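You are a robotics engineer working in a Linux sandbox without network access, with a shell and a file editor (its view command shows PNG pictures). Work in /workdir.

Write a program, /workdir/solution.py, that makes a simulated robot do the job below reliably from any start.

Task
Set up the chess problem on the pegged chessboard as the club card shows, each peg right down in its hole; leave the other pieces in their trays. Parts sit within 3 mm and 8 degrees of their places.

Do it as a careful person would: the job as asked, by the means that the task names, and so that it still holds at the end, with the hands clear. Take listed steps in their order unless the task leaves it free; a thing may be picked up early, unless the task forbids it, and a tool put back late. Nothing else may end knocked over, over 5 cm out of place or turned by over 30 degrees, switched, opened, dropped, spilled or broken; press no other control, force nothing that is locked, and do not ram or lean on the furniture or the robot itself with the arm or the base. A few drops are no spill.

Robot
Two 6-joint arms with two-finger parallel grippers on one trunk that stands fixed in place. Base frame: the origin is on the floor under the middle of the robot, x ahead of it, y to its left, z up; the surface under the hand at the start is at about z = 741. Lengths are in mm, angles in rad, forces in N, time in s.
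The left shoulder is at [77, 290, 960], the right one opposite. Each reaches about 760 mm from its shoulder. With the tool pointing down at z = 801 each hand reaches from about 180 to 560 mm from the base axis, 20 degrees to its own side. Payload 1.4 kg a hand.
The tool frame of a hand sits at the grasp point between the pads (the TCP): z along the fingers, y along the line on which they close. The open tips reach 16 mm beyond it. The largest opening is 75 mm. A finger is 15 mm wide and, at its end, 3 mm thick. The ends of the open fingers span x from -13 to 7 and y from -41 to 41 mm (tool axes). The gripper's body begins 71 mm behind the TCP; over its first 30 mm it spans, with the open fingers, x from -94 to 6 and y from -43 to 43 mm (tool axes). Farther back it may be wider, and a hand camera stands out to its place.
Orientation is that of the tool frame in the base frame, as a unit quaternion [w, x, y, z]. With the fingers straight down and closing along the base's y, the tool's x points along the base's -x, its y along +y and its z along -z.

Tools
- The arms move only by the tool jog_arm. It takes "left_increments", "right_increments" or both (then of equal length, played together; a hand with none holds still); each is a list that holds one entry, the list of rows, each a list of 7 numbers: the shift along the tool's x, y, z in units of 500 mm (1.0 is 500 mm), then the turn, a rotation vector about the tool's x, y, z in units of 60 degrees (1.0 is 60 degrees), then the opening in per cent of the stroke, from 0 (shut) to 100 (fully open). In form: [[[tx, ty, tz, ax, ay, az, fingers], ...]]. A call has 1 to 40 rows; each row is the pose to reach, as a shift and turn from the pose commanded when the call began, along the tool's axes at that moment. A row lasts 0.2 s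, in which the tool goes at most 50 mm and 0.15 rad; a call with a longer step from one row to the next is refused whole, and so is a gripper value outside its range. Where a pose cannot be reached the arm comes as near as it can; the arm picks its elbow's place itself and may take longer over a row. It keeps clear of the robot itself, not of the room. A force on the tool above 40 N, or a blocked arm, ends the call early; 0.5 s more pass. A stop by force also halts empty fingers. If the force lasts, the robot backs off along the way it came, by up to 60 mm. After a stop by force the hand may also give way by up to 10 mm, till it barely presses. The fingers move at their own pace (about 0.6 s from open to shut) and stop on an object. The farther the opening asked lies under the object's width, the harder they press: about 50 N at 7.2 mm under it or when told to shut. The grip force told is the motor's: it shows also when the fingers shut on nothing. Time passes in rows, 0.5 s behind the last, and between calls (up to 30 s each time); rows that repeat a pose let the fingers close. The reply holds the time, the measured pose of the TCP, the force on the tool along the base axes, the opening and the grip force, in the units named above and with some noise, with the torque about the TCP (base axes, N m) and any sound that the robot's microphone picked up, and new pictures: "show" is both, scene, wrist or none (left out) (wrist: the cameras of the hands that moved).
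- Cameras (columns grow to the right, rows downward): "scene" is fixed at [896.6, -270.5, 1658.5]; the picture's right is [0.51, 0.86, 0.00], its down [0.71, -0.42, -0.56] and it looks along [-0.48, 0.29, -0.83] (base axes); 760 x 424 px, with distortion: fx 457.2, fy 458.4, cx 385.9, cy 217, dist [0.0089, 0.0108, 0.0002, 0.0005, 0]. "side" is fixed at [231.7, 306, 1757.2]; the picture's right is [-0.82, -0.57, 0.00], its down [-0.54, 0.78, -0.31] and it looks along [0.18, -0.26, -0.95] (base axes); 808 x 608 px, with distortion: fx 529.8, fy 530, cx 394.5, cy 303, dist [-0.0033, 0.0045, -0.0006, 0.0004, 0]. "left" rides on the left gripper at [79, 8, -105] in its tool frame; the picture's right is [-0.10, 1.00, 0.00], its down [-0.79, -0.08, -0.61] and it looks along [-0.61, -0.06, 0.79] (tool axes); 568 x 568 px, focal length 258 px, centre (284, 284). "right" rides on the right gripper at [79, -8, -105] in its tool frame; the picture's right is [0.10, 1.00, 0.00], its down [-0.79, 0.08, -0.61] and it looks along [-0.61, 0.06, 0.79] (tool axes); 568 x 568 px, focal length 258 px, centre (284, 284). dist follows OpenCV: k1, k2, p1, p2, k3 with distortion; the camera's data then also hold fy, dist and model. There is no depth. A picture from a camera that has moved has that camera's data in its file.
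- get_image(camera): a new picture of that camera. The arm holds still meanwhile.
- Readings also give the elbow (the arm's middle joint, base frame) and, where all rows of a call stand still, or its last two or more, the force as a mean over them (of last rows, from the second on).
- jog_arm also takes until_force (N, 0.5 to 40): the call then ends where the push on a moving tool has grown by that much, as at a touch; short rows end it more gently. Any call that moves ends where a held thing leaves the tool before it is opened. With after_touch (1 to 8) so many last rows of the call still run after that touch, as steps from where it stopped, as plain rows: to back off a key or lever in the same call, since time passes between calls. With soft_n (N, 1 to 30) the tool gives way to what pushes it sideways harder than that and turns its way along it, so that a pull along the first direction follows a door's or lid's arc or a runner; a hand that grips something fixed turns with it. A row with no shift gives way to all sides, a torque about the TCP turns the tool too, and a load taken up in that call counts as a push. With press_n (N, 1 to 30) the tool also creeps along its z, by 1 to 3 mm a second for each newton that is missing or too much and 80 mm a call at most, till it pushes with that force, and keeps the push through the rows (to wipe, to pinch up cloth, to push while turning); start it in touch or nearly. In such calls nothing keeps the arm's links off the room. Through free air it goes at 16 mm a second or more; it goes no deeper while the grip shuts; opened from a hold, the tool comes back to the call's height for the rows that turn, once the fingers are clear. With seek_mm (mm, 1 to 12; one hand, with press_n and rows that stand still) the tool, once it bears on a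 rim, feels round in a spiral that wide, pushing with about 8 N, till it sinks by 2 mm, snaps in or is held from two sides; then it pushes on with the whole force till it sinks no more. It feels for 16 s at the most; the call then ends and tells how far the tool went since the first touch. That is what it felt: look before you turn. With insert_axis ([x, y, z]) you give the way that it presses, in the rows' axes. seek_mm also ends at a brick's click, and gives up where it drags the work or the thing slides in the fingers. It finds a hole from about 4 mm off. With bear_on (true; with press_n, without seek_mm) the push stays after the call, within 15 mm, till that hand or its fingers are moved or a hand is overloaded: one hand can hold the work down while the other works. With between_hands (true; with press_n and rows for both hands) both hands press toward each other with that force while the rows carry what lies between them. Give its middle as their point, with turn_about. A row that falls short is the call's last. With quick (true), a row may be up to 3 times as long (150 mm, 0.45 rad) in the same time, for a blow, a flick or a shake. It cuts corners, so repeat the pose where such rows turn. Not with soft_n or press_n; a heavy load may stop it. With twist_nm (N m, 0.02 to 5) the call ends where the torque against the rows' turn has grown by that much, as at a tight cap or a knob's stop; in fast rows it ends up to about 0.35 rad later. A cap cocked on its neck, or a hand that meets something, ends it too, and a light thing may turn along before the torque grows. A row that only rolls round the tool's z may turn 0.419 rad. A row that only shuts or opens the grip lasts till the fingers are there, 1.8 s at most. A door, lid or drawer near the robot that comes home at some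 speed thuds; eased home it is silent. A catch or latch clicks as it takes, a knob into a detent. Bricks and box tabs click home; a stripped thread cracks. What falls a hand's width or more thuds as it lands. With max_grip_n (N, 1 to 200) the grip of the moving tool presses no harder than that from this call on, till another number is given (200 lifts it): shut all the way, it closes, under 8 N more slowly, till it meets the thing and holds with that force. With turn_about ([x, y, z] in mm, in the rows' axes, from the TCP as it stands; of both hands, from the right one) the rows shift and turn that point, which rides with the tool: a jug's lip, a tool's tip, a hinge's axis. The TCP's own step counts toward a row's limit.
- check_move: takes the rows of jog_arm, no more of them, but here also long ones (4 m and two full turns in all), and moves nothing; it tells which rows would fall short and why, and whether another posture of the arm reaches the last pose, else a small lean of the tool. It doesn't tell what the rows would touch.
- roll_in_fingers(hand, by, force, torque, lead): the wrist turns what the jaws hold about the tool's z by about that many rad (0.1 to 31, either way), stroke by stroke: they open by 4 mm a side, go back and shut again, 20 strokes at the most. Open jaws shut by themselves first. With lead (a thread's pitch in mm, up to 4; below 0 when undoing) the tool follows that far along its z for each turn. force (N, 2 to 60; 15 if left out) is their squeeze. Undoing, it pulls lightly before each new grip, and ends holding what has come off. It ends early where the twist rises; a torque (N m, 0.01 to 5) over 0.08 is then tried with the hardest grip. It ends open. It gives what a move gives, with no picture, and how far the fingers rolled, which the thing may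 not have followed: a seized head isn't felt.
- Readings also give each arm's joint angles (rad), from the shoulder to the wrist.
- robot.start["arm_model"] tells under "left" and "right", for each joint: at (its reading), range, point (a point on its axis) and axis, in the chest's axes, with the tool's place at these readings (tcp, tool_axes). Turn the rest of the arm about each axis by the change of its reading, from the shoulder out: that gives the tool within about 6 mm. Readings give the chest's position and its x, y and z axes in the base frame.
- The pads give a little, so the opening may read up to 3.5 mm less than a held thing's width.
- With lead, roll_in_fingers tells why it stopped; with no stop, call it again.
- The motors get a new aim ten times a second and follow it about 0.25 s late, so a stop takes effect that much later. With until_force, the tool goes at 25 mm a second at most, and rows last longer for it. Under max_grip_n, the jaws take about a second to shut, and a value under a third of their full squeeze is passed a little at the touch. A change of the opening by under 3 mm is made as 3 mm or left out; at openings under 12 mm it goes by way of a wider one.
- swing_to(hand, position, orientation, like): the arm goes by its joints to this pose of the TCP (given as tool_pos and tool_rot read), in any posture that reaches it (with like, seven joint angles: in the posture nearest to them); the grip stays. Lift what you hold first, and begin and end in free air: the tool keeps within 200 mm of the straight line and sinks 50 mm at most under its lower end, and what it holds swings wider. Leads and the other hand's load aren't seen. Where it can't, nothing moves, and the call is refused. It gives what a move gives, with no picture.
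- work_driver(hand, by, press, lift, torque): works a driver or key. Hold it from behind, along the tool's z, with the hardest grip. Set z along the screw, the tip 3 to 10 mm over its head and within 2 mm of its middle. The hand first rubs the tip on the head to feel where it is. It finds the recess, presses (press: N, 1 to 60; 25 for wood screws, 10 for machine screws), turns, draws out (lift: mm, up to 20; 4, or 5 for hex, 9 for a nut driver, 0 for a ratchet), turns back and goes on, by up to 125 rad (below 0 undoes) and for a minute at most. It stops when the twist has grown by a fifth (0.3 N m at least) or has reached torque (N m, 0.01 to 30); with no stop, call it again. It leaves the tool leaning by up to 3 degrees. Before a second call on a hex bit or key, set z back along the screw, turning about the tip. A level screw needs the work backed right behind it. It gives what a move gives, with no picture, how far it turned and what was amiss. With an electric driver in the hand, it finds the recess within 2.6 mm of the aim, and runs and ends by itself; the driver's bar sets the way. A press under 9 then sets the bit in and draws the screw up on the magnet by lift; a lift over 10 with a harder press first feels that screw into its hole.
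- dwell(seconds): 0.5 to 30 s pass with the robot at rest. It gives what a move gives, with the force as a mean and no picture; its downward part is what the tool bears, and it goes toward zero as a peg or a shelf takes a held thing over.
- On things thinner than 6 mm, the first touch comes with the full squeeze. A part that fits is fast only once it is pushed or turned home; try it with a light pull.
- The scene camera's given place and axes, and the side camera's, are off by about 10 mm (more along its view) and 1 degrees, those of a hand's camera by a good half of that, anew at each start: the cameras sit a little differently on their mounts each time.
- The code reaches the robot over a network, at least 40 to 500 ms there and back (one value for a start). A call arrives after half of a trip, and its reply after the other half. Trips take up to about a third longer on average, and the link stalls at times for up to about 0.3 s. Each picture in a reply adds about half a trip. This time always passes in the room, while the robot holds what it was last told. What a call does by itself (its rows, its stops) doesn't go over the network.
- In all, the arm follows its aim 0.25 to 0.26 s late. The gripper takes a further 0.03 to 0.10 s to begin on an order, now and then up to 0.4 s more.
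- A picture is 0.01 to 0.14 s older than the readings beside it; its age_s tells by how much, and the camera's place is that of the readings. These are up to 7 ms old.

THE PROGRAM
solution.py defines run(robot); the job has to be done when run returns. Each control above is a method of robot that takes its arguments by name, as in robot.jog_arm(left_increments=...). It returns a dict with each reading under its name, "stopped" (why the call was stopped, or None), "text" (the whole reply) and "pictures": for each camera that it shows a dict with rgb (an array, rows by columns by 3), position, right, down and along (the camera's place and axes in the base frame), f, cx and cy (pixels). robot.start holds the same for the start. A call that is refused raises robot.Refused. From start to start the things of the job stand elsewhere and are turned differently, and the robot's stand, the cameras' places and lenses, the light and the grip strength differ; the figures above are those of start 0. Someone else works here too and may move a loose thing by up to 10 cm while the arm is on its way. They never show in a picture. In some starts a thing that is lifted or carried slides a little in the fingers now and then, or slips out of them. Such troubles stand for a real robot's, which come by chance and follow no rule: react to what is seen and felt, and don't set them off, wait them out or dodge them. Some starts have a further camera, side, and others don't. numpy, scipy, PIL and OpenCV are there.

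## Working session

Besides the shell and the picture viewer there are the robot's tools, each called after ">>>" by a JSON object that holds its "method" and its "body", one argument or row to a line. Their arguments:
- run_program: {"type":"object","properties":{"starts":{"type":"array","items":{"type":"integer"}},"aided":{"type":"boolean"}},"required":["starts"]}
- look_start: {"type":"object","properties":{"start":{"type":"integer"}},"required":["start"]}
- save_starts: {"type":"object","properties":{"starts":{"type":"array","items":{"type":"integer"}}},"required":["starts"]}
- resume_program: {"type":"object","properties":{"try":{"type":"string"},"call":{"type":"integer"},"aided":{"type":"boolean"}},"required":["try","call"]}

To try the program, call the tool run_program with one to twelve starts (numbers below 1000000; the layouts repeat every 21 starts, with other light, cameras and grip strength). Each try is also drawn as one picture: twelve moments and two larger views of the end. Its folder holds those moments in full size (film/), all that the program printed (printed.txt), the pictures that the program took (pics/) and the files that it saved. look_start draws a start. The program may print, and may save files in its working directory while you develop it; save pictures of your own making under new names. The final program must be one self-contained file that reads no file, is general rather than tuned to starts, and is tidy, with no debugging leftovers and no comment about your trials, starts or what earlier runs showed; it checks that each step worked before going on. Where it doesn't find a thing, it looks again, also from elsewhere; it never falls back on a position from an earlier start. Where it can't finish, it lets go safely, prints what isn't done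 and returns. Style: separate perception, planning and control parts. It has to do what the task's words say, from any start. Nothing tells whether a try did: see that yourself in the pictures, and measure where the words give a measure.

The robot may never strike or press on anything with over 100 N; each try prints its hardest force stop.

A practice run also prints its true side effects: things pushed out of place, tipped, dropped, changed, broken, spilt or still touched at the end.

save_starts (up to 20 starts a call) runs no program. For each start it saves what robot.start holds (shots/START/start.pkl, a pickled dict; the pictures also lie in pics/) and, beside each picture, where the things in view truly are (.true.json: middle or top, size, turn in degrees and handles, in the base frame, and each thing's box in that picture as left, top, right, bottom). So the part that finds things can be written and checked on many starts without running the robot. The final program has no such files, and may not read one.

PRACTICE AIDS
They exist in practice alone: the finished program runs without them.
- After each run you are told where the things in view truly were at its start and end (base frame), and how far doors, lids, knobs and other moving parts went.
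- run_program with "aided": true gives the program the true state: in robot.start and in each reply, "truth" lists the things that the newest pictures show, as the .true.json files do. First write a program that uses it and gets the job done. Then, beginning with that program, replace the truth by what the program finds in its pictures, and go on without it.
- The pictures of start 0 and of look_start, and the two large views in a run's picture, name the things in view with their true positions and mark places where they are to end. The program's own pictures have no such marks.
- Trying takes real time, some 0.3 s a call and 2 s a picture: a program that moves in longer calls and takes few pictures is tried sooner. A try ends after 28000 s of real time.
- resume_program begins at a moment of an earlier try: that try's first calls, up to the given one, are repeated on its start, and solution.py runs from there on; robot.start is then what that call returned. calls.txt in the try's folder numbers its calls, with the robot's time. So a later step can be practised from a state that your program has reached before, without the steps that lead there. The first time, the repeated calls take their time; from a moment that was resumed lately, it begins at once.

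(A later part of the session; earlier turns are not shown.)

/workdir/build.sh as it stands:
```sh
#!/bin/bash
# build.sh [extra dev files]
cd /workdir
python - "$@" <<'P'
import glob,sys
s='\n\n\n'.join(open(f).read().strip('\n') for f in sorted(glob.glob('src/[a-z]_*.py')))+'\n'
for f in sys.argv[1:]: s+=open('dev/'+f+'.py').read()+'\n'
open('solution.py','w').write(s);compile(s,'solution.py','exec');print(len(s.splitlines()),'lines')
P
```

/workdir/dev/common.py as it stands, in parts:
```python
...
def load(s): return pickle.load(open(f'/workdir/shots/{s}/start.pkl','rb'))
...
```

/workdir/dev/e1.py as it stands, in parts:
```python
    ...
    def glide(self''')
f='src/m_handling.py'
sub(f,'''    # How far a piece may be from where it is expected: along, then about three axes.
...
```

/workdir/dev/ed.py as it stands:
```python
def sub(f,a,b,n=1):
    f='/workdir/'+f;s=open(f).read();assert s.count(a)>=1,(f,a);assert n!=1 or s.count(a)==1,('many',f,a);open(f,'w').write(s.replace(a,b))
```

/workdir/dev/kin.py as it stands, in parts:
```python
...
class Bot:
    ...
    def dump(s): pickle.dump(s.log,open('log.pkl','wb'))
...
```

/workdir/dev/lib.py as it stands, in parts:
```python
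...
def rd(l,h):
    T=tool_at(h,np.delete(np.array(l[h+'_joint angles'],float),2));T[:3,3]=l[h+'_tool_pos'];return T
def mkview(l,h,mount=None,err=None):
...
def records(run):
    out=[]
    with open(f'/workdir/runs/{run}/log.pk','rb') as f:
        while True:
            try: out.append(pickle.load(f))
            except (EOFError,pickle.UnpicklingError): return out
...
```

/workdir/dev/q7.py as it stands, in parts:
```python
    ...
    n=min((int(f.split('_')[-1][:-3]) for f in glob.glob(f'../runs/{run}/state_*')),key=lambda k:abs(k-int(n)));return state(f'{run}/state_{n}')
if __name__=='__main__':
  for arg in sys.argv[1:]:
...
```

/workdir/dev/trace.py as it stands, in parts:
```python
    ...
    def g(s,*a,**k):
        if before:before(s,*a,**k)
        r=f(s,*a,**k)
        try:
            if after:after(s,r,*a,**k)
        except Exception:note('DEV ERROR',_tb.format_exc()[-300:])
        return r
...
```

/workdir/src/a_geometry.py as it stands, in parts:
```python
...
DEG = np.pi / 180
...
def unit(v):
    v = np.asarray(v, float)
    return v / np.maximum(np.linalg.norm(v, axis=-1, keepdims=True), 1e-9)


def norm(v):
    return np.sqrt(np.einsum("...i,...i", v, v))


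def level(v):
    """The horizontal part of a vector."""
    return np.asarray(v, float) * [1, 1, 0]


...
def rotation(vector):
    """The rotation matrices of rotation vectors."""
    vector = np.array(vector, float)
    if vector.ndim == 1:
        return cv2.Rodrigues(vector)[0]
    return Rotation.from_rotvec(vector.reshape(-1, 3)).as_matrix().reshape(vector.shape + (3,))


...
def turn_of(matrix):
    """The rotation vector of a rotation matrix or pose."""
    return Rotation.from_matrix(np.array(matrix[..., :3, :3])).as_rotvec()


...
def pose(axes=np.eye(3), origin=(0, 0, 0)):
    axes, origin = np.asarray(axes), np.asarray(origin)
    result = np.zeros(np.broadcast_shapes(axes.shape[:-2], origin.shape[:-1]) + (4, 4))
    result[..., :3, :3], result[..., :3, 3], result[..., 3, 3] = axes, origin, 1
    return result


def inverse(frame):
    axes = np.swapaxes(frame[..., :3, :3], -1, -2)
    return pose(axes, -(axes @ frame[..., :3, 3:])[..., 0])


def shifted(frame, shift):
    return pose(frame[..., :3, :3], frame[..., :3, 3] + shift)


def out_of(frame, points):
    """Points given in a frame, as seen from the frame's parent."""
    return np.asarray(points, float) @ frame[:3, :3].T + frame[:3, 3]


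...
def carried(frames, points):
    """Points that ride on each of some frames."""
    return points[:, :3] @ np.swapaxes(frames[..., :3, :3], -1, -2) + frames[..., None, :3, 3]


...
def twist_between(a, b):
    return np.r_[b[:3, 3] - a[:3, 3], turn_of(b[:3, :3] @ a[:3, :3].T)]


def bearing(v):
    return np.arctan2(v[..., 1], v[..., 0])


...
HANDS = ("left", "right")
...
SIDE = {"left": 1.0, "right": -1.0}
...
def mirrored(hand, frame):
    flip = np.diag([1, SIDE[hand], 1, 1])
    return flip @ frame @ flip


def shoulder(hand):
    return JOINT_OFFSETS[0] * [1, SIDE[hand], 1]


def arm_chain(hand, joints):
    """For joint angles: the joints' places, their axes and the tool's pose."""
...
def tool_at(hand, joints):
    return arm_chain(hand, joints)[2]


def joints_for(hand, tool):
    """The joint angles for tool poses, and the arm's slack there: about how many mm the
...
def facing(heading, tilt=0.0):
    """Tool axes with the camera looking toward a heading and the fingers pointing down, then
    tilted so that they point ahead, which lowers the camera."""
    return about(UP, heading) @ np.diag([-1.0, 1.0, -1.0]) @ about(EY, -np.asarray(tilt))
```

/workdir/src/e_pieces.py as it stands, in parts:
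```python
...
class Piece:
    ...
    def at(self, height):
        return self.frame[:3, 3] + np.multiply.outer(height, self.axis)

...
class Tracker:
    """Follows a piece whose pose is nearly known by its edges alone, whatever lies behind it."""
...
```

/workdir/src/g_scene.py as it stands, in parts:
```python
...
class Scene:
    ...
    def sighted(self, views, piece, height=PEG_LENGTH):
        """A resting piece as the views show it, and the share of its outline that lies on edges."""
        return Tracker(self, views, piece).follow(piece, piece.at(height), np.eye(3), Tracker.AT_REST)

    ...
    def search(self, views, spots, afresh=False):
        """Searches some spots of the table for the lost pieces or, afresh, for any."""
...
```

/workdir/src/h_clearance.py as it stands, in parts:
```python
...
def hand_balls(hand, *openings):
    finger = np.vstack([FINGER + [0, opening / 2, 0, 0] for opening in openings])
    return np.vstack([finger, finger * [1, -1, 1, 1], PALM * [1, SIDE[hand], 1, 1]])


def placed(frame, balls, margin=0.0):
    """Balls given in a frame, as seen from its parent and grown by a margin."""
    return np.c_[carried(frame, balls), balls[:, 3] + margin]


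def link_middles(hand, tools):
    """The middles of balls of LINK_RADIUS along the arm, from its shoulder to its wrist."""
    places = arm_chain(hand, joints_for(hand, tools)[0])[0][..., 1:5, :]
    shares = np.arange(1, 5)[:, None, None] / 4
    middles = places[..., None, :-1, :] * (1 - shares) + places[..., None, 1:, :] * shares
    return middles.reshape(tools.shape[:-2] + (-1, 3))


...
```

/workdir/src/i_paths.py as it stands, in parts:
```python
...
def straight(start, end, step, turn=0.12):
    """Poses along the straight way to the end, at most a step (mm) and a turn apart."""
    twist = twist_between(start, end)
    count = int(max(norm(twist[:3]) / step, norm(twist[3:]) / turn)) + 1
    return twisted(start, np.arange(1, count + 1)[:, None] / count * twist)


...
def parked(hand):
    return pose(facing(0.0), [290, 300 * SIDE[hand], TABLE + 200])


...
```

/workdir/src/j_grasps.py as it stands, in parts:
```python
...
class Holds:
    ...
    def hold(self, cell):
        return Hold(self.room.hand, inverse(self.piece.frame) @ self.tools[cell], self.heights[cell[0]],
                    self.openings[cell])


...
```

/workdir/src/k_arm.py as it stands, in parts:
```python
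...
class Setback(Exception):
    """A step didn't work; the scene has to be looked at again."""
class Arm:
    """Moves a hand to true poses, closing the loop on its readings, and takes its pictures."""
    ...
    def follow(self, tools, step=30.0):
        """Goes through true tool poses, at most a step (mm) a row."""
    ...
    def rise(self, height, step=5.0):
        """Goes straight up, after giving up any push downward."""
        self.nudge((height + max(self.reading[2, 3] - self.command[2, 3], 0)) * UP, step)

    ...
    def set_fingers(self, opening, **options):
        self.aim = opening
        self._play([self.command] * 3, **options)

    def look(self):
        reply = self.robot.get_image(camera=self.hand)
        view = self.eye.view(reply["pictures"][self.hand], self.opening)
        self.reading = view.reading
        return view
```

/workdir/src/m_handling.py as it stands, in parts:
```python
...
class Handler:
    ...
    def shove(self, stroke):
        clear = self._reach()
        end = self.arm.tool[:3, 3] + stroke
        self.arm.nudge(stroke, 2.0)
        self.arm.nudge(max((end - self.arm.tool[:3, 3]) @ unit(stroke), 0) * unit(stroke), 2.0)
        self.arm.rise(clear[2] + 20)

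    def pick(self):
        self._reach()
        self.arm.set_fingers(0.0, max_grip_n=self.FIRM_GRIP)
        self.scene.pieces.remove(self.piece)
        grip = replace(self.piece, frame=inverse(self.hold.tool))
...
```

```bash
cd /workdir/dev && export OMP_NUM_THREADS=1 OPENBLAS_NUM_THREADS=1 && python - <<'E'
from ed import sub
sub('src/m_handling.py','''        self.arm.rise(clear[2] + 20)
''','''        self.arm.rise(clear[2] + 20)
        height = self.hold.height
        seen, agreement = self.scene.sighted([self.crew.look(self.hand, end)], self.piece, height)
        if agreement > Tracker.GOOD_FIT and norm(seen.at(height) - self.piece.at(height)) < 2.5:
            raise Setback(f"the shove hasn't moved the {self.piece}")
''')
E
grep -n "SETBACK" ../runs/016_start*/notes.txt | cut -c9-150
```

```text
016_start0/notes.txt:220:[687] SETBACK the right arm stopped short: None
016_start11/notes.txt:38:[118] SETBACK the right arm stopped short: None
016_start11/notes.txt:58:[268] SETBACK the black king isn't found
016_start11/notes.txt:60:[352] SETBACK the black king isn't found
016_start11/notes.txt:62:[436] SETBACK the black king isn't found
016_start11/notes.txt:99:[572] SETBACK the fingers don't get down to the white knight
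016_start11/notes.txt:242:[1071] SETBACK the left arm stopped short: None
016_start18/notes.txt:195:[679] SETBACK the white queen isn't seen sitting in its hole
016_start3/notes.txt:170:[539] SETBACK the right arm stopped short: None
016_start3/notes.txt:178:[563] SETBACK the left arm stopped short: stopped in row 4 (left hand): the held thing left the tool; the commanded p
016_start7/notes.txt:30:[100] SETBACK the black king isn't seen sitting in its hole
016_start7/notes.txt:41:[130] SETBACK the right arm stopped short: stopped in row 8 (right hand): the held thing left the tool; the commanded 
016_start7/notes.txt:174:[554] SETBACK things round the white pawn aren't where they were
016_start7/notes.txt:186:[582] SETBACK the right arm stopped short: None
016_start7/notes.txt:211:[661] SETBACK the right arm stopped short: None
016_start9/notes.txt:23:[76] SETBACK there is no free way for the right arm
016_start9/notes.txt:184:[625] SETBACK the peg of the white queen doesn't go in
016_start9/notes.txt:194:[648] SETBACK the left arm stopped short: None
016_start9/notes.txt:198:[654] SETBACK there is no free way for the right arm
016_start9/notes.txt:233:[770] SETBACK things round the white pawn aren't where they were
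```

```bash
cd /workdir/dev && export OMP_NUM_THREADS=1 OPENBLAS_NUM_THREADS=1 && cat > q8.py <<'E'
from lib import *
for a in sys.argv[1:]:
    run,n=a.split(':');R=[r for r in records(run) if r['kind']=='call' and r['call']==int(n)][0];q=R['reply']
    print(a,len(list(R['kw'].values())[0][0]),q['text'].split('time')[0][:420].replace('\n',' '))
    for h in HANDS:print('   ',h,np.round(q[h+'_tool_pos']),np.round(q[h+'_joint angles'],2),np.round(q[h+'_elbow']))
E
python q8.py 016_start0:687 016_start11:118 016_start11:1071 016_start3:539 016_start7:582 016_start7:661 016_start9:648
```

```text
016_start0:687 17 
    left [452. -55. 845.] [ 1.03  1.03  0.    1.19  0.74  2.42 -1.64] [ 187.   88. 1095.]
    right [ 315. -258.  944.] [0.1  0.1  0.   1.86 1.16 1.49 0.04] [ 107. -295. 1223.]
016_start11:118 19 
    left [640. 135. 814.] [ 0.25  0.9   0.    1.43 -0.07  1.46 -0.04] [ 279.  244. 1125.]
    right [594. -35. 854.] [ 0.35  0.91  0.    1.2   0.32  1.02 -0.57] [ 274. -222. 1123.]
016_start11:1071 20 
    left [435.  88. 864.] [ 0.79  0.96  0.    1.09  1.35  2.07 -1.21] [ 226.  133. 1112.]
    right [536. -86. 902.] [ 0.3   0.76  0.    1.14  0.85  0.97 -0.98] [ 254. -240. 1151.]
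016_start3:539 10 
    left [291. 277. 948.] [0.09 0.1  0.   1.86 1.26 1.57 0.08] [ 107.  296. 1223.]
    right [321. 112. 816.] [ 1.02  0.91  0.    1.15  0.86  1.48 -0.48] [ 180. -106. 1122.]
016_start7:582 15 
    left [492. -80. 828.] [ 0.97  1.14  0.    1.    0.72  2.3  -1.87] [ 207.   86. 1071.]
    right [ 352. -263.  936.] [ 0.06  0.25  0.    1.72  1.16  1.42 -0.1 ] [ 145. -295. 1216.]
016_start7:661 4 
    left [448. 138. 855.] [ 0.18  0.83  0.    1.26  1.35  0.78 -1.99] [ 271.  261. 1139.]
    right [504. -68. 806.] [0.7  0.98 0.   1.2  0.85 2.5  1.41] [ 244. -146. 1106.]
016_start9:648 12 
    left [312. 211. 811.] [ 0.35 -0.06  0.    2.7  -0.07  1.62  0.16] [  65.  298. 1224.]
    right [ 287. -306.  944.] [-0.04 -0.02  0.    1.98  1.15  1.56  0.02] [  75. -301. 1224.]
```

```bash
cd /workdir/dev && export OMP_NUM_THREADS=1 OPENBLAS_NUM_THREADS=1 && cat > q8.py <<'E'
from lib import *
for a in sys.argv[1:]:
    run,n=a.split(':');C=[r for r in records(run) if r['kind']=='call' and r['call']<=int(n) and r['name']=='jog_arm'];R=C[-1];q=R['reply']
    h=list(R['kw'])[0].split('_')[0];T=rd(C[-2]['reply'],h);rows=np.array(R['kw'][h+'_increments'][0]);P=T@pose(rotation(rows[:,3:6]*60*DEG),rows[:,:3]*500)
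    print(a,h,len(rows),' | '.join(l for l in q['text'].split('\n') if not l.startswith(('left_','right_','chest','time')))[:330])
    print('   from',T[:3,3],'to',P[-1,:3,3].round(),'got',q[h+'_tool_pos'],'slack',joints_for(h,P)[1].round())
E
python q8.py 016_start0:687 016_start11:118 016_start11:1071 016_start3:539 016_start7:582 016_start7:661 016_start9:648
```

```text
016_start0:687 right 17 right hand out of reach, approached as far as the arm can: row 2 (row 2: the arm would meet the other arm; short by 5.0 mm and 0.035 rad) | right joints allow a turn about the tool's z of: [2.094, 0.0]
   from [ 277.5 -268.   941.3] to [ 564. -160.  871.] got [315.1, -258.2, 944.5] slack [73. 73. 73. 73. 73. 73. 72. 72. 66. 56. 47. 39. 31. 25. 20. 20. 20.]
016_start11:118 right 19 right joints allow a turn about the tool's z of: [2.618, -1.396]
   from [ 274.9 -324.   927.1] to [593. -33. 852.] got [593.9, -35.1, 854.5] slack [109. 119. 127. 135. 143. 149. 140. 131. 122. 114. 104.  95.  87.  78.  70.  63.  58.  58.  58.]
016_start11:1071 left 20 left hand out of reach, approached as far as the arm can: row 1 (row 1: the arm would meet the other arm; short by 17.0 mm and 0.087 rad) | left joints allow a turn about the tool's z of: [0.698, 0.0]
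   from [434.2  82.7 858.7] to [301. 287. 943.] got [434.7, 88.5, 863.6] slack [33. 38. 40. 41. 43. 44. 46. 47. 49. 50. 52. 53. 55. 57. 58. 60. 61. 62. 62. 62.]
016_start3:539 right 10 right hand out of reach, approached as far as the arm can: row 1 (row 1: the arm would meet the other arm; short by 5.0 mm and 0.017 rad) | right joints allow a turn about the tool's z of: [2.618, -1.571]
   from [321.8 111.8 816. ] to [298. 126. 772.] got [321.4, 111.9, 816.0] slack [54. 55. 56. 57. 57. 58. 59. 59. 60. 60.]
016_start7:582 right 15 right hand out of reach, approached as far as the arm can: row 4 (row 4: the arm would meet the other arm; short by 24.0 mm and 0.105 rad) | right joints allow a turn about the tool's z of: [2.269, 0.0]
   from [ 272.8 -280.7  940.5] to [ 580. -190.  865.] got [352.0, -262.7, 936.2] slack [67. 72. 76. 81. 86. 90. 83. 72. 61. 51. 42. 34. 33. 33. 33.]
016_start7:661 right 4 right hand out of reach, approached as far as the arm can: row 1 (row 1: the arm would meet the other arm; short by 14.0 mm and 0.0 rad) | right joints allow a turn about the tool's z of: [0.524, 0.0]
   from [503.7 -67.6 805.9] to [506. -66. 824.] got [503.7, -67.6, 805.9] slack [55. 54. 54. 54.]
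016_start9:648 left 12 left hand out of reach, approached as far as the arm can: row 2 (row 2: the arm would meet the robot's body; short by 6.0 mm and 0.0 rad) | left joints allow a turn about the tool's z of: [2.269, -1.92]
   from [312.3 210.5 811.6] to [308. 214. 780.] got [312.2, 210.9, 810.8] slack [69. 68. 66. 65. 64. 63. 61. 60. 59. 58. 57. 57.]
```

```bash
cd /workdir/dev && export OMP_NUM_THREADS=1 OPENBLAS_NUM_THREADS=1 && cat > q9.py <<'E'
from lib import *
def segs(h,q):
    pl,_,T=arm_chain(h,np.delete(np.array(q[h+'_joint angles']),2));s=np.linspace(0,1,21)[:,None]
    P={'upper':(pl[1],pl[2]),'fore':(pl[2],pl[3]),'wrist':(pl[3],pl[4]),'hand':(pl[4],out_of(T,[-44,0,-71])),'finger':(out_of(T,[-44,0,-71]),out_of(T,[0,0,16])),'cam':(out_of(T,[0,0,-120]),out_of(T,[86,7,-114]))}
    return {k:a+(b-a)*s for k,(a,b) in P.items()}
for run in sorted(glob.glob('../runs/01[3-6]*')):
    run=run.split('/')[-1]
    for r in records(run):
        if r['kind']=='call' and 'out of reach' in r['reply']['text']:
            q=r['reply'];A,B=segs('left',q),segs('right',q);D=sorted((cdist(A[a],B[b]).min(),a,b,np.unravel_index(cdist(A[a],B[b]).argmin(),(21,21))) for a in A for b in B)
            k=[k for k in q if 'reach' in k][0]
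            print(run,r['call'],k[:5],q[k][15:100].replace('the arm would',''),[(int(d),a,b,int(i[0]),int(i[1])) for d,a,b,i in D[:2]] if 'other' in q[k] else segs(k.split()[0],q)['wrist'][[0,-1]].round().ravel())
print(list(q))
E
python q9.py
```

```text
016_start0 687 right he arm would meet the other arm; short by 5.0 mm and 0.035 rad) [(136, 'hand', 'finger', 0, 20), (136, 'wrist', 'finger', 20, 20)]
016_start0 688 left  he arm would meet the other arm; short by 4.0 mm and 0.0 rad) [(136, 'hand', 'finger', 0, 20), (136, 'wrist', 'finger', 20, 20)]
016_start11 89 right   meet the other arm; short by 16.0 mm and 0.07 rad) [(153, 'finger', 'hand', 20, 17), (154, 'finger', 'finger', 20, 0)]
016_start11 94 right he arm would meet the other arm; short by 4.0 mm and 0.0 rad) [(147, 'finger', 'hand', 20, 10), (152, 'finger', 'wrist', 15, 20)]
016_start11 1071 left  he arm would meet the other arm; short by 17.0 mm and 0.087 rad) [(156, 'wrist', 'hand', 3, 15), (156, 'fore', 'hand', 20, 13)]
016_start3 537 right   meet the other arm; short by 10.0 mm and 0.035 rad) [(146, 'finger', 'hand', 20, 19), (146, 'finger', 'finger', 20, 0)]
016_start3 539 right he arm would meet the other arm; short by 5.0 mm and 0.017 rad) [(146, 'finger', 'hand', 20, 19), (146, 'finger', 'finger', 20, 0)]
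016_start3 540 right he arm would meet the other arm; short by 3.0 mm and 0.0 rad) [(145, 'finger', 'hand', 20, 19), (146, 'finger', 'finger', 20, 0)]
016_start7 582 right he arm would meet the other arm; short by 24.0 mm and 0.105 rad) [(132, 'hand', 'finger', 0, 20), (132, 'wrist', 'finger', 20, 20)]
016_start7 583 left  he arm would meet the other arm; short by 4.0 mm and 0.0 rad) [(132, 'hand', 'finger', 0, 20), (132, 'wrist', 'finger', 20, 20)]
016_start7 658 right he arm would meet the other arm; short by 7.0 mm and 0.0 rad) [(103, 'finger', 'cam', 20, 18), (143, 'finger', 'hand', 10, 0)]
016_start7 661 right he arm would meet the other arm; short by 14.0 mm and 0.0 rad) [(103, 'finger', 'cam', 20, 18), (143, 'finger', 'hand', 10, 0)]
016_start7 662 right he arm would meet the other arm; short by 13.0 mm and 0.0 rad) [(103, 'finger', 'cam', 20, 19), (144, 'finger', 'hand', 9, 0)]
016_start9 644 left  he arm would meet the robot's body; short by 4.0 mm and 0.07 rad) [ 224.  241. 1037.  261.  227.  975.]
016_start9 646 left  he arm would meet the robot's body; short by 6.0 mm and 0.017 rad) [ 224.  241. 1037.  262.  227.  975.]
016_start9 648 left  he arm would meet the robot's body; short by 6.0 mm and 0.0 rad) [ 224.  241. 1037.  262.  227.  975.]
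['stopped', 'text', 'time', 'left_tool_pos', 'left_tool_rot', 'left_contact_force', 'left_moment', 'left_grip_width', 'left_finger_force', 'left_joint angles', 'left_elbow', 'left hand out of reach, approached as far as the arm can', 'right_tool_pos', 'right_tool_rot', 'right_contact_force', 'right_moment', 'right_grip_width', 'right_finger_force', 'right_joint angles', 'right_elbow', "left joints allow a turn about the tool's z of", 'chest position', 'chest axes', 'truth']
```

```bash
cd /workdir && cat > dev/x2.py <<'E'
def run(robot):
    rng=np.random.default_rng(1);arms={h:Arm(robot,h) for h in HANDS};out=[]
    for h in HANDS:arms[h].follow(straight(arms[h].tool,shifted(parked(h),[30,SIDE[h]*100,0]),20))
    def rows(h,P,op):
        st=inverse(arms[h].command)@np.array(P);return [np.c_[st[:,:3,3]/500,turn_of(st)/(60*DEG),np.full(len(st),op/.75)].tolist()]
    def rnd(h,lo,hi):
        while True:
            T=mirrored(h,pose(facing(rng.uniform(-110,80)*DEG,rng.uniform(-40,55)*DEG),rng.uniform(lo,hi)))
            if joints_for(h,T)[1]>15:return T
    for oi,ops in enumerate(((75,75),(12,75))):
        for h,o in zip(HANDS,ops):arms[h].set_fingers(o);arms[h].set_fingers(o)
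        for i in range(220):
            A=rnd('left',[330,-60,780],[650,200,930])
            while True:
                B=rnd('right',[330,-120,780],[650,100,950]);B0=shifted(B,[rng.uniform(-60,60),-230,rng.uniform(-20,60)])
                P=straight(B0,B,norm((B0-B)[:3,3])/35.5)
                if joints_for('right',P)[1].min()>5 and norm((A-B)[:3,3])<200:break
            r=robot.check_move(left_increments=rows('left',[A]*len(P),ops[0]),right_increments=rows('right',P,ops[1]));out.append(dict(kind='arms',A=A,P=P,ops=ops,r={k:v for k,v in r.items() if k!='pictures'}))
            if i<2 and oi==0:print(r['text'][:500])
    for i in range(150):
        while True:
            B0=rnd('left',[380,0,765],[450,500,900]);P=straight(B0,shifted(B0,[-250,0,0]),7);P=P[:np.argmin(np.r_[joints_for('left',P)[1],-1]>3)]
            if len(P)>10:break
        r=robot.check_move(left_increments=rows('left',P,12));out.append(dict(kind='body',P=P,r={k:v for k,v in r.items() if k!='pictures'}))
    import pickle;pickle.dump(out,open('cm.pk','wb'))
E
./build.sh x2
```

```text
2578 lines
```

>>> {"method": "run_program", "body": {
  "starts": [0],
  "aided": true
}}

```text
start 0: the program ran to its end; ended at 120 s after 600 calls; force stops 0; side effects: none; picture: runs/018_start0/film.png
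truly, at the start (base frame, mm): pegged chessboard middle [575.0, 14.0, 752.0], turned -97.0 degrees; white pegged king middle [462.0, 329.0, 755.0], turned 175.0 degrees; white pegged pawn middle [475.0, 387.0, 766.0], turned 138.0 degrees; white pegged knight middle [650.0, 414.0, 754.0], turned 12.0 degrees; white pegged queen middle [588.0, 237.0, 758.0], turned 168.0 degrees; black pegged pawn middle [417.0, -161.0, 766.0], turned -15.0 degrees; black pegged rook middle [460.0, -329.0, 771.0], turned -96.0 degrees; black pegged king middle [469.0, -370.0, 755.0], turned 86.0 degrees; black pegged pawn middle [479.0, -165.0, 766.0], turned 38.0 degrees; black pegged queen middle [466.0, -269.0, 778.0], turned -96.0 degrees; black chessmen tray middle [530.0, -276.0, 750.0], turned -96.0 degrees; black pegged knight middle [529.0, -336.0, 773.0], turned -96.0 degrees; white chessmen tray middle [595.0, 361.0, 750.0], turned -96.0 degrees; white pegged rook middle [536.0, 427.0, 771.0], turned -96.0 degrees
truly, at the end (base frame, mm): pegged chessboard middle [575.0, 14.0, 752.0], turned -97.0 degrees; white pegged king middle [462.0, 329.0, 755.0], turned 175.0 degrees; white pegged pawn middle [475.0, 387.0, 766.0], turned 138.0 degrees; white pegged knight middle [650.0, 414.0, 754.0], turned 12.0 degrees; white pegged queen middle [588.0, 237.0, 758.0], turned 168.0 degrees; black pegged pawn middle [417.0, -161.0, 766.0], turned -15.0 degrees; black pegged rook middle [460.0, -329.0, 771.0], turned -96.0 degrees; black pegged king middle [469.0, -370.0, 755.0], turned 86.0 degrees; black pegged pawn middle [479.0, -165.0, 766.0], turned 38.0 degrees; black pegged queen middle [466.0, -269.0, 778.0], turned -96.0 degrees; white pegged rook middle [536.0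, 427.0, 771.0], turned -96.0 degrees; black pegged knight middle [529.0, -336.0, 773.0], turned -96.0 degrees; sandwich press switch middle [395.0, -673.0, 929.0], turned to -7.0 degrees (shut -7.0, open 7.0); black chessmen tray middle [530.0, -276.0, 750.0], turned -96.0 degrees; white chessmen tray middle [595.0, 361.0, 750.0], turned -96.0 degrees; white pegged bishop middle [606.0, 420.0, 775.0], turned -96.0 degrees
truly, parts that move: sandwich press switch turns from -7 (shut) to 7 (open) degrees: -7 at the start, -7 to -7 on the way, -7 at the end
every row is in reach
every row is in reach
```

```bash
cd /workdir/dev && python - <<'E'
import pickle,collections,re
D=pickle.load(open('../runs/018_start0/cm.pk','rb'))
print(collections.Counter((d['kind'],tuple(sorted(set(re.findall(r'would meet [a-z\' ]+',d['r']['text']))))) for d in D))
for k in ('arms','body'):
  for d in [d for d in D if d['kind']==k and 'every' not in d['r']['text']][:3]:print(str(d['r'])[:600])
E
```

```text
Counter({('arms', ()): 223, ('arms', ('would meet the other arm',)): 215, ('body', ("would meet the robot's body",)): 104, ('body', ()): 46, ('arms', ("would meet the robot's body",)): 2})
{'stopped': None, 'text': 'right hand would fall short: row 24, 25, 26, 27, 28, 29, 30, 31, 32, 33, 34, 35, 36 (row 24: the arm would meet the other arm; short by 9.0 mm and 0.0 rad; another posture of the arm reaches the last pose)', 'right hand would fall short': 'row 24, 25, 26, 27, 28, 29, 30, 31, 32, 33, 34, 35, 36 (row 24: the arm would meet the other arm; short by 9.0 mm and 0.0 rad; another posture of the arm reaches the last pose)', 'truth': [{'name': 'pegged chessboard', 'centre': [575.0, 14.0, 752.0], 'size': [280.0, 280.0, 22.0], 'yaw': -97.0, 'tilt': 0, 'foot_top_z': [741.0, 763.0
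{'stopped': None, 'text': 'right hand would fall short: row 17, 18, 19, 20, 21, 22, 23, 24, 25, 26, 27, 28, 29, 30, 31, 32, 33, 34, 35, 36 (row 17: the arm would meet the other arm; short by 5.0 mm and 0.0 rad; another posture of the arm reaches the last pose)', 'right hand would fall short': 'row 17, 18, 19, 20, 21, 22, 23, 24, 25, 26, 27, 28, 29, 30, 31, 32, 33, 34, 35, 36 (row 17: the arm would meet the other arm; short by 5.0 mm and 0.0 rad; another posture of the arm reaches the last pose)', 'truth': [{'name': 'pegged chessboard', 'centre': [575.0, 14.0, 752.0], 'size': [280.0, 280.0, 22.
{'stopped': None, 'text': 'right hand would fall short: row 35, 36 (row 35: the arm would meet the other arm; short by 9.0 mm and 0.0 rad; another posture of the arm reaches the last pose)', 'right hand would fall short': 'row 35, 36 (row 35: the arm would meet the other arm; short by 9.0 mm and 0.0 rad; another posture of the arm reaches the last pose)', 'truth': [{'name': 'pegged chessboard', 'centre': [575.0, 14.0, 752.0], 'size': [280.0, 280.0, 22.0], 'yaw': -97.0, 'tilt': 0, 'foot_top_z': [741.0, 763.0]}, {'name': 'white pegged king', 'centre': [462.0, 329.0, 755.0], 'size': [19.0, 19.0, 
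{'stopped': None, 'text': "left hand would fall short: row 27, 28, 29, 30, 31, 32, 33, 34, 35, 36 (row 27: the arm would meet the robot's body; short by 4.0 mm and 0.0 rad; no clear posture reaches the last pose from here)", 'left hand would fall short': "row 27, 28, 29, 30, 31, 32, 33, 34, 35, 36 (row 27: the arm would meet the robot's body; short by 4.0 mm and 0.0 rad; no clear posture reaches the last pose from here)", 'truth': [{'name': 'pegged chessboard', 'centre': [575.0, 14.0, 752.0], 'size': [280.0, 280.0, 22.0], 'yaw': -97.0, 'tilt': 0, 'foot_top_z': [741.0, 763.0]}, {'name': 'white 
{'stopped': None, 'text': "left hand would fall short: row 32, 33, 34, 35, 36 (row 32: the arm would meet the robot's body; short by 8.0 mm and 0.0 rad; no clear posture reaches the last pose from here)", 'left hand would fall short': "row 32, 33, 34, 35, 36 (row 32: the arm would meet the robot's body; short by 8.0 mm and 0.0 rad; no clear posture reaches the last pose from here)", 'truth': [{'name': 'pegged chessboard', 'centre': [575.0, 14.0, 752.0], 'size': [280.0, 280.0, 22.0], 'yaw': -97.0, 'tilt': 0, 'foot_top_z': [741.0, 763.0]}, {'name': 'white pegged king', 'centre': [462.0, 329.0, 7
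{'stopped': None, 'text': "left hand would fall short: row 18, 19, 20, 21 (row 18: the arm would meet the robot's body; short by 7.0 mm and 0.0 rad; no clear posture reaches the last pose from here; it does with the tool turned by [-0.279, -0.192, -0.401] rad about the base axes)", 'left hand would fall short': "row 18, 19, 20, 21 (row 18: the arm would meet the robot's body; short by 7.0 mm and 0.0 rad; no clear posture reaches the last pose from here; it does with the tool turned by [-0.279, -0.192, -0.401] rad about the base axes)", 'truth': [{'name': 'pegged chessboard', 'centre': [575.0, 
```

```bash
cd /workdir/dev && export OMP_NUM_THREADS=1 OPENBLAS_NUM_THREADS=1 && cat > q10.py <<'E'
from lib import *
import re
from scipy.optimize import least_squares
D=pickle.load(open('../runs/018_start0/cm.pk','rb'))
def edge(d):
    m=re.search(r'(\w+) hand would fall short: row[\d, ]+\(row (\d+): the arm would meet ([a-z\' ]+); short by ([\d.]+)',d['r']['text'])
    if m and int(m[2])>1:
        k=int(m[2])-1;P=d['P'];return shifted(P[k],unit((P[k-1]-P[k])[:3,3])*min(float(m[4]),10)),m[3]
E=[(d['A'],edge(d)[0],d['ops']) for d in D if d['kind']=='arms' and edge(d) and 'other' in edge(d)[1]]
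Fr=[(d['A'],d['P'][-1],d['ops']) for d in D if d['kind']=='arms' and 'every' in d['r']['text']]
A,B,O=map(np.array,zip(*(E+Fr)));n=len(E);print(n,len(Fr))
LA,LB=link_middles('left',A),link_middles('right',B)
def gap(x):
    S=x[3:].reshape(-1,4);r=np.r_[S[:,3],np.repeat(x[:3],4)]
    a=np.concatenate([carried(A,S),LA],1);b=np.concatenate([carried(B,S*[1,-1,1,1]),LB],1)
    return (norm(a[:,:,None]-b[:,None])-r[:,None]-r).reshape(len(A),-1).min(1)
def res(x):g=gap(x);return np.r_[np.where(g[:n]>0,3,1)*g[:n],np.minimum(g[n:],0),.1*(x-x0)]
if __name__=='__main__':
  for S0 in ([[-10,0,-15,60],[-44,0,-80,85],[-44,0,-150,60],[70,7,-115,45]],[[-10,25,-10,45],[-10,-25,-10,45],[-44,30,-75,65],[-44,-30,-75,65],[-44,0,-150,60],[70,7,-115,45]]):
    x0=np.r_[55,55,55,np.ravel(S0)].astype(float);x=least_squares(res,x0).x;g=gap(x)
    print(x[:3].round(),x[3:].reshape(-1,4).round().tolist(),np.percentile(g[:n],[0,5,50,95,100]),[g[:n][O[:n,0]==o].mean() for o in (12,75)],g[n:].min())
  Bd=np.array([edge(d)[0] for d in D if d['kind']=='body' and edge(d)]);q=joints_for('left',Bd)[0]
  for T,j in sorted(zip(Bd,q),key=lambda e:e[0][2,0])[::4]:print(T[:3,3].round(),f'tilt {-np.arcsin(T[2,0])/DEG:.0f} h {bearing(-T[:3,0])/DEG:.0f}',j,norm(level(T[:3,3]-shoulder('left'))).round())
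E
python q10.py
```

```text
212 223
[72. 17. 71.] [[-17.0, -44.0, 8.0, 29.0], [-67.0, -70.0, -68.0, 18.0], [-42.0, 4.0, -155.0, 53.0], [124.0, 14.0, -113.0, 8.0]] [-48.46 -38.99  -9.96  11.32  32.36] [np.float64(-11.775469372799751), np.float64(-10.019174100105795)] -46.51583714256569
[71. 18. 71.] [[-60.0, 23.0, 5.0, -1.0], [14.0, -92.0, 4.0, 16.0], [-93.0, 2.0, -96.0, 16.0], [-70.0, -67.0, -60.0, 11.0], [-42.0, -1.0, -156.0, 54.0], [125.0, 15.0, -113.0, 8.0]] [-46.73 -31.51  -9.55   8.15  22.81] [np.float64(-10.090689272972632), np.float64(-9.54302127153343)] -45.52303162017654
[287.  54. 783.] tilt 53 h -41 [ 0.88  0.35  2.79 -0.92  1.7   0.1 ] 335.0
[323. 206. 814.] tilt 48 h 10 [ 0.58 -0.02  2.81 -0.34  2.11  0.56] 280.0
[214. 140. 852.] tilt 45 h -47 [ 0.8  -0.67  2.95  0.06  1.56 -0.01] 222.0
[310. 160. 777.] tilt 44 h -23 [ 0.55  0.19  2.85 -0.65  1.67  0.11] 286.0
[303. 284. 786.] tilt 39 h 35 [ 0.3   0.03  2.8  -0.15  2.09  0.79] 243.0
[223. 260. 770.] tilt 32 h -68 [-0.06 -0.08  2.92  0.1   1.04 -1.19] 168.0
[169.  91. 868.] tilt 32 h -30 [ 1.23 -0.32  2.58  0.44  1.92  0.62] 236.0
[205. 425. 807.] tilt 27 h -18 [-0.9  -0.16  2.72  0.4   1.13 -1.17] 191.0
[186. 199. 838.] tilt 25 h 23 [ 0.85 -0.39  2.71  0.68  1.98  1.23] 162.0
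[181. 176. 833.] tilt 20 h -5 [ 0.86 -0.35  2.71  0.53  1.81  0.75] 173.0
[204. 366. 799.] tilt 19 h -60 [-0.52 -0.16  2.75  0.56  1.23 -1.57] 158.0
[202. 420. 874.] tilt 15 h 29 [-0.7  -0.35  2.53  0.7   1.52 -0.18] 186.0
[193. 273. 893.] tilt 14 h -37 [ 0.21 -0.59  2.57  0.94  1.47 -0.43] 136.0
[197. 139. 806.] tilt 11 h -47 [0.86 0.01 2.56 0.37 1.58 0.04] 211.0
[199.  24. 779.] tilt 9 h -46 [1.09 0.45 2.13 0.42 1.61 0.28] 309.0
[191. 344. 816.] tilt 5 h 54 [-0.43 -0.22  2.71  0.58  1.61  0.52] 138.0
[192. 229. 789.] tilt 2 h -48 [ 0.57  0.01  2.67  0.43  1.56 -0.28] 150.0
[182. 144. 837.] tilt 0 h 64 [ 0.69 -0.18  2.58  0.73  1.57  1.82] 197.0
[175. 138. 864.] tilt -2 h 36 [ 0.7  -0.14  2.44  0.85  1.53  1.32] 199.0
[175. 107. 806.] tilt -8 h 17 [0.77 0.21 2.39 0.6  1.45 1.07] 225.0
[181. 105. 832.] tilt -12 h -56 [1.01 0.38 2.06 0.91 1.56 0.03] 229.0
[177.  99. 849.] tilt -13 h -78 [ 1.13  0.36  2.01  1.    1.63 -0.23] 232.0
[177. 428. 841.] tilt -17 h -54 [-0.31 -0.11  2.61  0.73  1.85 -1.24] 174.0
[199. 291. 771.] tilt -19 h 74 [-0.47  0.29  2.65  0.44  1.32  0.8 ] 140.0
[179. 330. 804.] tilt -24 h 52 [-0.55  0.3   2.46  0.77  1.43  0.32] 123.0
[172. 226. 784.] tilt -31 h 29 [0.06 0.48 2.44 0.7  1.29 0.5 ] 134.0
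```

```bash
cd /workdir/dev && export OMP_NUM_THREADS=1 OPENBLAS_NUM_THREADS=1 && cat > q11.py <<'E'
from q10 import *
import collections
def segs(h,T):
    pl,_,_=arm_chain(h,joints_for(h,T)[0]);s=np.linspace(0,1,21)[:,None]
    P={'upper':(pl[1],pl[2]),'fore':(pl[2],pl[3]),'wrist':(pl[3],pl[4]),'hand':(pl[4],T[:3,3])}
    return {k:a+(b-a)*s for k,(a,b) in P.items()}
G=collections.defaultdict(list);F=[]
for i,(a,b) in enumerate(zip(A,B)):
    SA,SB=segs('left',a),segs('right',b);d,x,y=min((cdist(SA[x],SB[y]).min(),x,y) for x in SA for y in SB)
    if i<n:G[tuple(sorted((x,y)))].append(int(d))
    else:F.append(int(d))
for k,v in G.items():print(k,len(v),np.percentile(v,[0,10,50,90,100]))
print(sorted(F)[:30]);print(sum('left hand would' in d['r']['text'] for d in D if d['kind']=='arms'))
g=[]
for a,b,o in zip(A,B,O):
    X=np.vstack([placed(a,hand_balls('left',o[0])),np.c_[link_middles('left',a),np.full(12,45)]]);Y=np.vstack([placed(b,hand_balls('right',o[1])),np.c_[link_middles('right',b),np.full(12,45)]])
    M=cdist(X[:,:3],Y[:,:3])-X[:,3:]-Y[:,3];i,j=np.unravel_index(M.argmin(),M.shape);g.append(M.min())
print(np.percentile(g[:n],[0,10,50,90,97,100]),np.percentile(g[n:],[0,5,10,50]))
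E
python q11.py
```

```text
212 223
('fore', 'wrist') 17 [ 97.  112.8 136.  147.  149. ]
('hand', 'hand') 154 [ 26.   80.6 118.  153.7 229. ]
('hand', 'wrist') 23 [102.  119.2 132.  145.8 148. ]
('fore', 'hand') 13 [ 94. 106. 135. 149. 151.]
('wrist', 'wrist') 2 [127.  128.3 133.5 138.7 140. ]
('fore', 'fore') 3 [ 78.  84. 108. 116. 118.]
[9, 32, 51, 53, 57, 58, 60, 62, 65, 66, 66, 67, 69, 75, 75, 77, 79, 85, 86, 88, 88, 90, 91, 92, 94, 97, 98, 99, 99, 100]
3
[-39.03 -23.21   2.73  39.23  48.35  54.99] [-50.23 -22.27 -14.67  28.72]
```

```bash
cd /workdir/dev && export OMP_NUM_THREADS=1 OPENBLAS_NUM_THREADS=1 && cat > q12.py <<'E'
from q10 import *
def skel(h,T):
    pl,_,_=arm_chain(h,joints_for(h,T)[0]);s=np.linspace(0,1,21)[:,None]
    return np.vstack([a+(b-a)*s for a,b in ((pl[2],pl[3]),(pl[3],pl[4]),(pl[4],T[:3,3]))])
def td(T): return f"{T[:3,3].round()} t{-np.arcsin(T[2,0])/DEG:.0f} h{bearing(-T[:3,0])/DEG:.0f}"
L=[]
for i,(a,b) in enumerate(zip(A,B)):
    M=cdist(skel('left',a),skel('right',b));L.append((M.min(),i,np.unravel_index(M.argmin(),M.shape)))
for d,i,k in sorted(L[n:])[:7]+sorted(L[:n])[:3]+sorted(L[:n])[-7:]:print(int(d),'edge' if i<n else 'free',[int(x) for x in k],td(A[i]),td(B[i]),joints_for('left',A[i])[0].round(1),O[i,0])
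E
python q12.py
```

```text
212 223
9 free [17, 13] [366. -58. 843.] t4 h-77 [454.  89. 829.] t38 h79 [ 0.9  1.   0.9  1.2  1.5 -0.4] 12
32 free [13, 15] [432.  -2. 786.] t9 h-103 [399.   4. 792.] t-14 h103 [ 0.7  1.   1.1  1.   1.4 -1.1] 75
51 free [62, 61] [474.  46. 860.] t51 h-72 [494.   8. 830.] t50 h61 [ 0.4  0.5  1.8  0.1  0.9 -0.6] 12
53 free [61, 62] [398.  28. 787.] t-20 h74 [418. -10. 819.] t-17 h-30 [0.5 0.7 1.7 0.6 1.2 1.8] 12
57 free [62, 58] [363. -50. 880.] t-22 h33 [393. -94. 841.] t36 h46 [0.6 1.  0.8 1.4 1.2 1.2] 75
58 free [62, 54] [418. -24. 868.] t27 h-55 [392. -43. 783.] t-23 h-45 [ 0.7  0.6  1.5  0.6  1.5 -0.2] 12
60 free [58, 62] [375. 102. 792.] t-17 h45 [331. 114. 843.] t27 h1 [0.3 0.8 1.6 0.9 1.3 1.1] 12
26 edge [60, 54] [351. -29. 915.] t-27 h37 [392. -22. 864.] t38 h51 [0.6 0.9 1.  1.4 1.1 1.2] 12
41 edge [62, 59] [430. -16. 863.] t53 h-72 [432. -58. 839.] t24 h-3 [ 0.6  0.5  2.  -0.1  1.  -0.4] 75
47 edge [62, 61] [650.  -3. 875.] t53 h-50 [619. -23. 845.] t54 h-6 [ 0.4  1.1  0.8  0.4  1.2 -0.3] 12
163 edge [55, 41] [395. 151. 923.] t2 h-25 [360. -26. 808.] t9 h99 [ 0.4  0.5  1.4  1.2  1.6 -0. ] 75
167 edge [41, 57] [342. 166. 899.] t53 h55 [349. -48. 940.] t38 h78 [0.8 0.3 1.9 1.1 2.5 1.8] 12
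168 edge [41, 49] [397. 198. 889.] t-31 h-103 [431. -55. 868.] t31 h62 [ 0.6  0.6  1.6  1.2  2.1 -1.1] 75
168 edge [41, 53] [451.  57. 890.] t49 h35 [ 439. -135.  922.] t55 h28 [0.8 0.6 1.5 0.8 2.4 1.3] 75
177 edge [53, 62] [349.  73. 843.] t10 h-7 [487. -47. 908.] t39 h71 [0.6 0.5 1.8 0.7 1.7 0.5] 12
187 edge [62, 54] [422.  41. 894.] t4 h22 [ 334. -133.  845.] t38 h-46 [0.6 0.8 1.  1.3 1.6 0.9] 12
229 edge [50, 41] [439. 189. 886.] t20 h68 [365. -29. 798.] t27 h-12 [0.3 0.5 1.5 1.1 1.9 1.5] 12
```

```bash
cd /workdir && cat > dev/x2.py <<'E'
def run(robot):
    rng=np.random.default_rng(1);arms={h:Arm(robot,h) for h in HANDS};out=[]
    for h in HANDS:arms[h].follow(straight(arms[h].tool,shifted(parked(h),[30,SIDE[h]*100,0]),20))
    def rows(h,P,op):
        st=inverse(arms[h].reading)@np.array(P);return [np.c_[st[:,:3,3]/500,turn_of(st)/(60*DEG),np.full(len(st),op/.75)].tolist()]
    def rnd(h,lo,hi):
        while True:
            T=mirrored(h,pose(facing(rng.uniform(-110,80)*DEG,rng.uniform(-40,55)*DEG),rng.uniform(lo,hi)))
            if joints_for(h,T)[1]>15:return T
    print(twist_between(arms['right'].command,arms['right'].reading))
    for k in range(24):
        L=arms['left'];L.aim=(75,12)[k%2];A=rnd('left',[380,-30,900],[560,200,940])
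        try:L.follow(tool_at('left',np.linspace(joints_for('left',L.reading)[0],joints_for('left',A)[0],30)))
        except Setback as s:print(s)
        A=L.reading
        for i in range(25):
            while True:
                B=rnd('right',[330,-120,800],[650,200,1050]);B0=shifted(B,[rng.uniform(-60,60),-280,rng.uniform(-40,40)])
                P=straight(B0,B,norm((B0-B)[:3,3])/35.5)
                if joints_for('right',P)[1].min()>5 and norm((A-B)[:3,3])<200:break
            r=robot.check_move(right_increments=rows('right',P,75));out.append(dict(kind='arms',A=A,P=P,ops=(L.aim,75),r={'text':r['text']}))
    import pickle;pickle.dump(out,open('cm.pk','wb'))
E
./build.sh x2
```

```text
2575 lines
```

>>> {"method": "run_program", "body": {
  "starts": [0],
  "aided": true
}}

```text
start 0: the program ran to its end; ended at 191 s after 626 calls; force stops 0; side effects: none; picture: runs/019_start0/film.png
truly, at the start (base frame, mm): pegged chessboard middle [575.0, 14.0, 752.0], turned -97.0 degrees; white pegged king middle [462.0, 329.0, 755.0], turned 175.0 degrees; white pegged pawn middle [475.0, 387.0, 766.0], turned 138.0 degrees; white pegged knight middle [650.0, 414.0, 754.0], turned 12.0 degrees; white pegged queen middle [588.0, 237.0, 758.0], turned 168.0 degrees; black pegged pawn middle [417.0, -161.0, 766.0], turned -15.0 degrees; black pegged rook middle [460.0, -329.0, 771.0], turned -96.0 degrees; black pegged king middle [469.0, -370.0, 755.0], turned 86.0 degrees; black pegged pawn middle [479.0, -165.0, 766.0], turned 38.0 degrees; black pegged queen middle [466.0, -269.0, 778.0], turned -96.0 degrees; black chessmen tray middle [530.0, -276.0, 750.0], turned -96.0 degrees; black pegged knight middle [529.0, -336.0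, 773.0], turned -96.0 degrees; white chessmen tray middle [595.0, 361.0, 750.0], turned -96.0 degrees; white pegged rook middle [536.0, 427.0, 771.0], turned -96.0 degrees
truly, at the end (base frame, mm): pegged chessboard middle [575.0, 14.0, 752.0], turned -97.0 degrees; white pegged king middle [462.0, 329.0, 755.0], turned 175.0 degrees; white pegged pawn middle [475.0, 387.0, 766.0], turned 138.0 degrees; white pegged knight middle [650.0, 414.0, 754.0], turned 12.0 degrees; white pegged queen middle [588.0, 237.0, 758.0], turned 168.0 degrees; black pegged pawn middle [417.0, -161.0, 766.0], turned -15.0 degrees; black pegged rook middle [460.0, -329.0, 771.0], turned -96.0 degrees; black pegged king middle [469.0, -370.0, 755.0], turned 86.0 degrees; black pegged pawn middle [479.0, -165.0, 766.0], turned 38.0 degrees; black pegged queen middle [466.0, -269.0, 778.0], turned -96.0 degrees; black pegged knight middle [529.0, -336.0, 773.0], turned -96.0 degrees; sandwich press switch middle [395.0, -673.0, 929.0], turned to -7.0 degrees (shut -7.0, open 7.0); black chessmen tray middle [530.0, -276.0, 750.0], turned -96.0 degrees; white chessmen tray middle [595.0, 361.0, 750.0], turned -96.0 degrees; white pegged rook middle [536.0, 427.0, 771.0], turned -96.0 degrees; chess club card middle [839.0, 7.0, 874.0], turned -94.0 degrees
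truly, parts that move: sandwich press switch turns from -7 (shut) to 7 (open) degrees: -7 at the start, -7 to -7 on the way, -7 at the end; sandwich press plate turns from 0 (shut) to 100 (open) degrees: -0 at the start, -0 to -0 on the way, -0 at the end
[-1.2        -1.2         1.8        -0.0038847   0.0048577  -0.00499112]
```

```bash
cd /workdir/dev && export OMP_NUM_THREADS=1 OPENBLAS_NUM_THREADS=1 && sed -i 's/018_start0/019_start0/; /Bd/d' q10.py && python q11.py && python q10.py
```

```text
234 364
('hand', 'hand') 197 [ 44.  81. 121. 156. 228.]
('fore', 'hand') 12 [133.  133.6 141.5 168.7 209. ]
('hand', 'wrist') 22 [116.  125.1 138.5 148.9 173. ]
('fore', 'wrist') 1 [195. 195. 195. 195. 195.]
('fore', 'fore') 2 [118. 119. 123. 127. 128.]
[27, 49, 52, 54, 55, 58, 64, 67, 71, 75, 76, 80, 84, 85, 85, 85, 87, 88, 90, 91, 93, 93, 94, 94, 94, 95, 95, 96, 98, 98]
0
[-40.13 -19.99   8.05  40.49  48.43  60.93] [-28.98 -18.41 -11.14  27.43]
234 364
[51. 53. 74.] [[-19.0, -92.0, 57.0, 19.0], [-61.0, -57.0, -58.0, 22.0], [-45.0, 2.0, -140.0, 48.0], [125.0, 15.0, -110.0, 11.0]] [-54.08 -33.07  -7.8   11.1   32.19] [np.float64(-11.215098319026465), np.float64(-7.298363933094152)] -49.28810545407231
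[28. 53. 73.] [[34.0, 92.0, -68.0, 25.0], [-19.0, -91.0, 57.0, 18.0], [-63.0, 45.0, -73.0, 11.0], [-62.0, -57.0, -58.0, 23.0], [-49.0, 13.0, -147.0, 43.0], [130.0, 10.0, -114.0, 7.0]] [-53.83 -32.57  -6.64  10.92  25.17] [np.float64(-10.782516456231972), np.float64(-6.668774113639872)] -48.19529481390309
```

```bash
cd /workdir/dev && export OMP_NUM_THREADS=1 OPENBLAS_NUM_THREADS=1 && cat > q13.py <<'E'
from q10 import *
from scipy.special import logsumexp
rng=np.random.default_rng(int(sys.argv[1]))
def gap2(x,soft):
    S=x[3:].reshape(-1,4);r=np.r_[S[:,3],np.repeat(x[:3],4)[3:]]
    a=np.concatenate([carried(A,S),LA[:,3:]],1);b=np.concatenate([carried(B,S*[1,-1,1,1]),LB[:,3:]],1)
    return -soft*logsumexp(-(norm(a[:,:,None]-b[:,None])-r[:,None]-r).reshape(len(A),-1)/soft,axis=1)
for K in (2,4,6,8,10):
    x=np.r_[55,55,55,np.c_[rng.normal([-20,0,-100],[50,40,50],(K,3)),np.full(K,40)].ravel()]
    for soft in (15,6,1):
        def res(x):g=gap2(x,soft);return np.r_[g[:n],np.minimum(g[n:],0)]
        x=least_squares(res,x,loss='soft_l1',f_scale=4,max_nfev=40).x
    g=gap2(x,.1);print(x[:3].round(),x[3:].reshape(-1,4).round().astype(int).tolist(),np.percentile(g[:n],[0,5,25,50,75,95,100]).round(),np.percentile(g[n:],[0,5]).round(),flush=True)
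E
(python q13.py 1 > /tmp/a.txt & python q13.py 2 > /tmp/b.txt; wait); cat /tmp/a.txt /tmp/b.txt
```

```text
234 364
[-230.   59.   70.] [[13, 42, -73, 71], [-128, -138, -94, -32]] [-27. -15.  -4.   3.  11.  36.  57.] [-29. -10.]
[-405.   61.   69.] [[-52, -4, -65, 27], [107, -50, -21, 3], [-77, -110, -23, -21], [143, 35, -123, -9]] [-33. -21.  -6.   2.   9.  26.  44.] [-28.  -7.]
[-2.58e+16  6.00e+01  6.70e+01] [[-59, -62, -69, 2], [-53, 20, -52, 22], [-46, -146, 92, 6], [34, 14, -73, 32], [69, -156, -60, -5], [104, 13, -89, 13]] [-24. -13.  -3.   1.   8.  26.  50.] [-32.  -6.]
[135.  56.  65.] [[-67, -115, 79, 11], [19, -165, -154, -33], [22, -9, -67, 17], [88, 18, -92, 18], [-46, -73, -84, 3], [-60, 23, -56, 24], [116, -35, 19, 11], [1, 37, -90, 21]] [-26. -14.  -4.   1.   8.  24.  40.] [-39.  -5.]
[-101.   36.    6.] [[5, -13, -119, 10], [-100, 0, -159, 28], [-53, -23, -256, 36], [-95, 75, -160, 9], [-94, 50, -62, 18], [2, -55, -164, 6], [-75, -61, -43, 18], [-60, -77, -152, 13], [99, -7, -110, 21], [37, -50, -75, 7]] [-25. -11.  -2.   1.   5.  14.  31.] [-30.  -7.]
234 364
[142.  63.  71.] [[-80, -108, -27, -22], [-175, -50, -36, -40]] [-35. -19.  -6.   2.  10.  57.  96.] [-31.  -9.]
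[-418.   62.   68.] [[112, 16, -96, 10], [-59, -56, -41, 7], [-23, -95, 54, 16], [-58, 27, -87, 28]] [-34. -17.  -6.   2.   8.  29.  38.] [-35.  -4.]
[ 1. 60. 69.] [[-60, -129, -32, -35], [-55, 10, -41, 14], [-162, -96, -51, -40], [-126, -154, -119, -47], [66, 1, -69, 24], [150, 20, -147, -25]] [-23. -14.  -4.   2.   7.  23.  45.] [-27.  -5.]
[ 4. 61. 68.] [[-13, 7, -100, 54], [-149, -21, 11, -34], [-72, -145, -84, -40], [128, -86, -43, -23], [-156, 97, -17, -29], [-105, -100, 23, -24], [42, 36, 0, 35], [6, 33, -152, 44]] [-22. -13.  -3.   1.   7.  20.  60.] [-35.  -6.]
[10. 25.  2.] [[-5, -54, -169, 19], [54, 67, -194, 21], [-77, -127, -66, 8], [-43, 57, -86, 23], [-68, -49, -155, 15], [-104, -35, -32, 11], [118, -17, -107, 17], [-109, -7, -178, 24], [-54, -60, -239, 18], [-72, 58, -170, 20]] [-24. -10.  -2.   1.   5.  16.  21.] [-18.  -5.]
```

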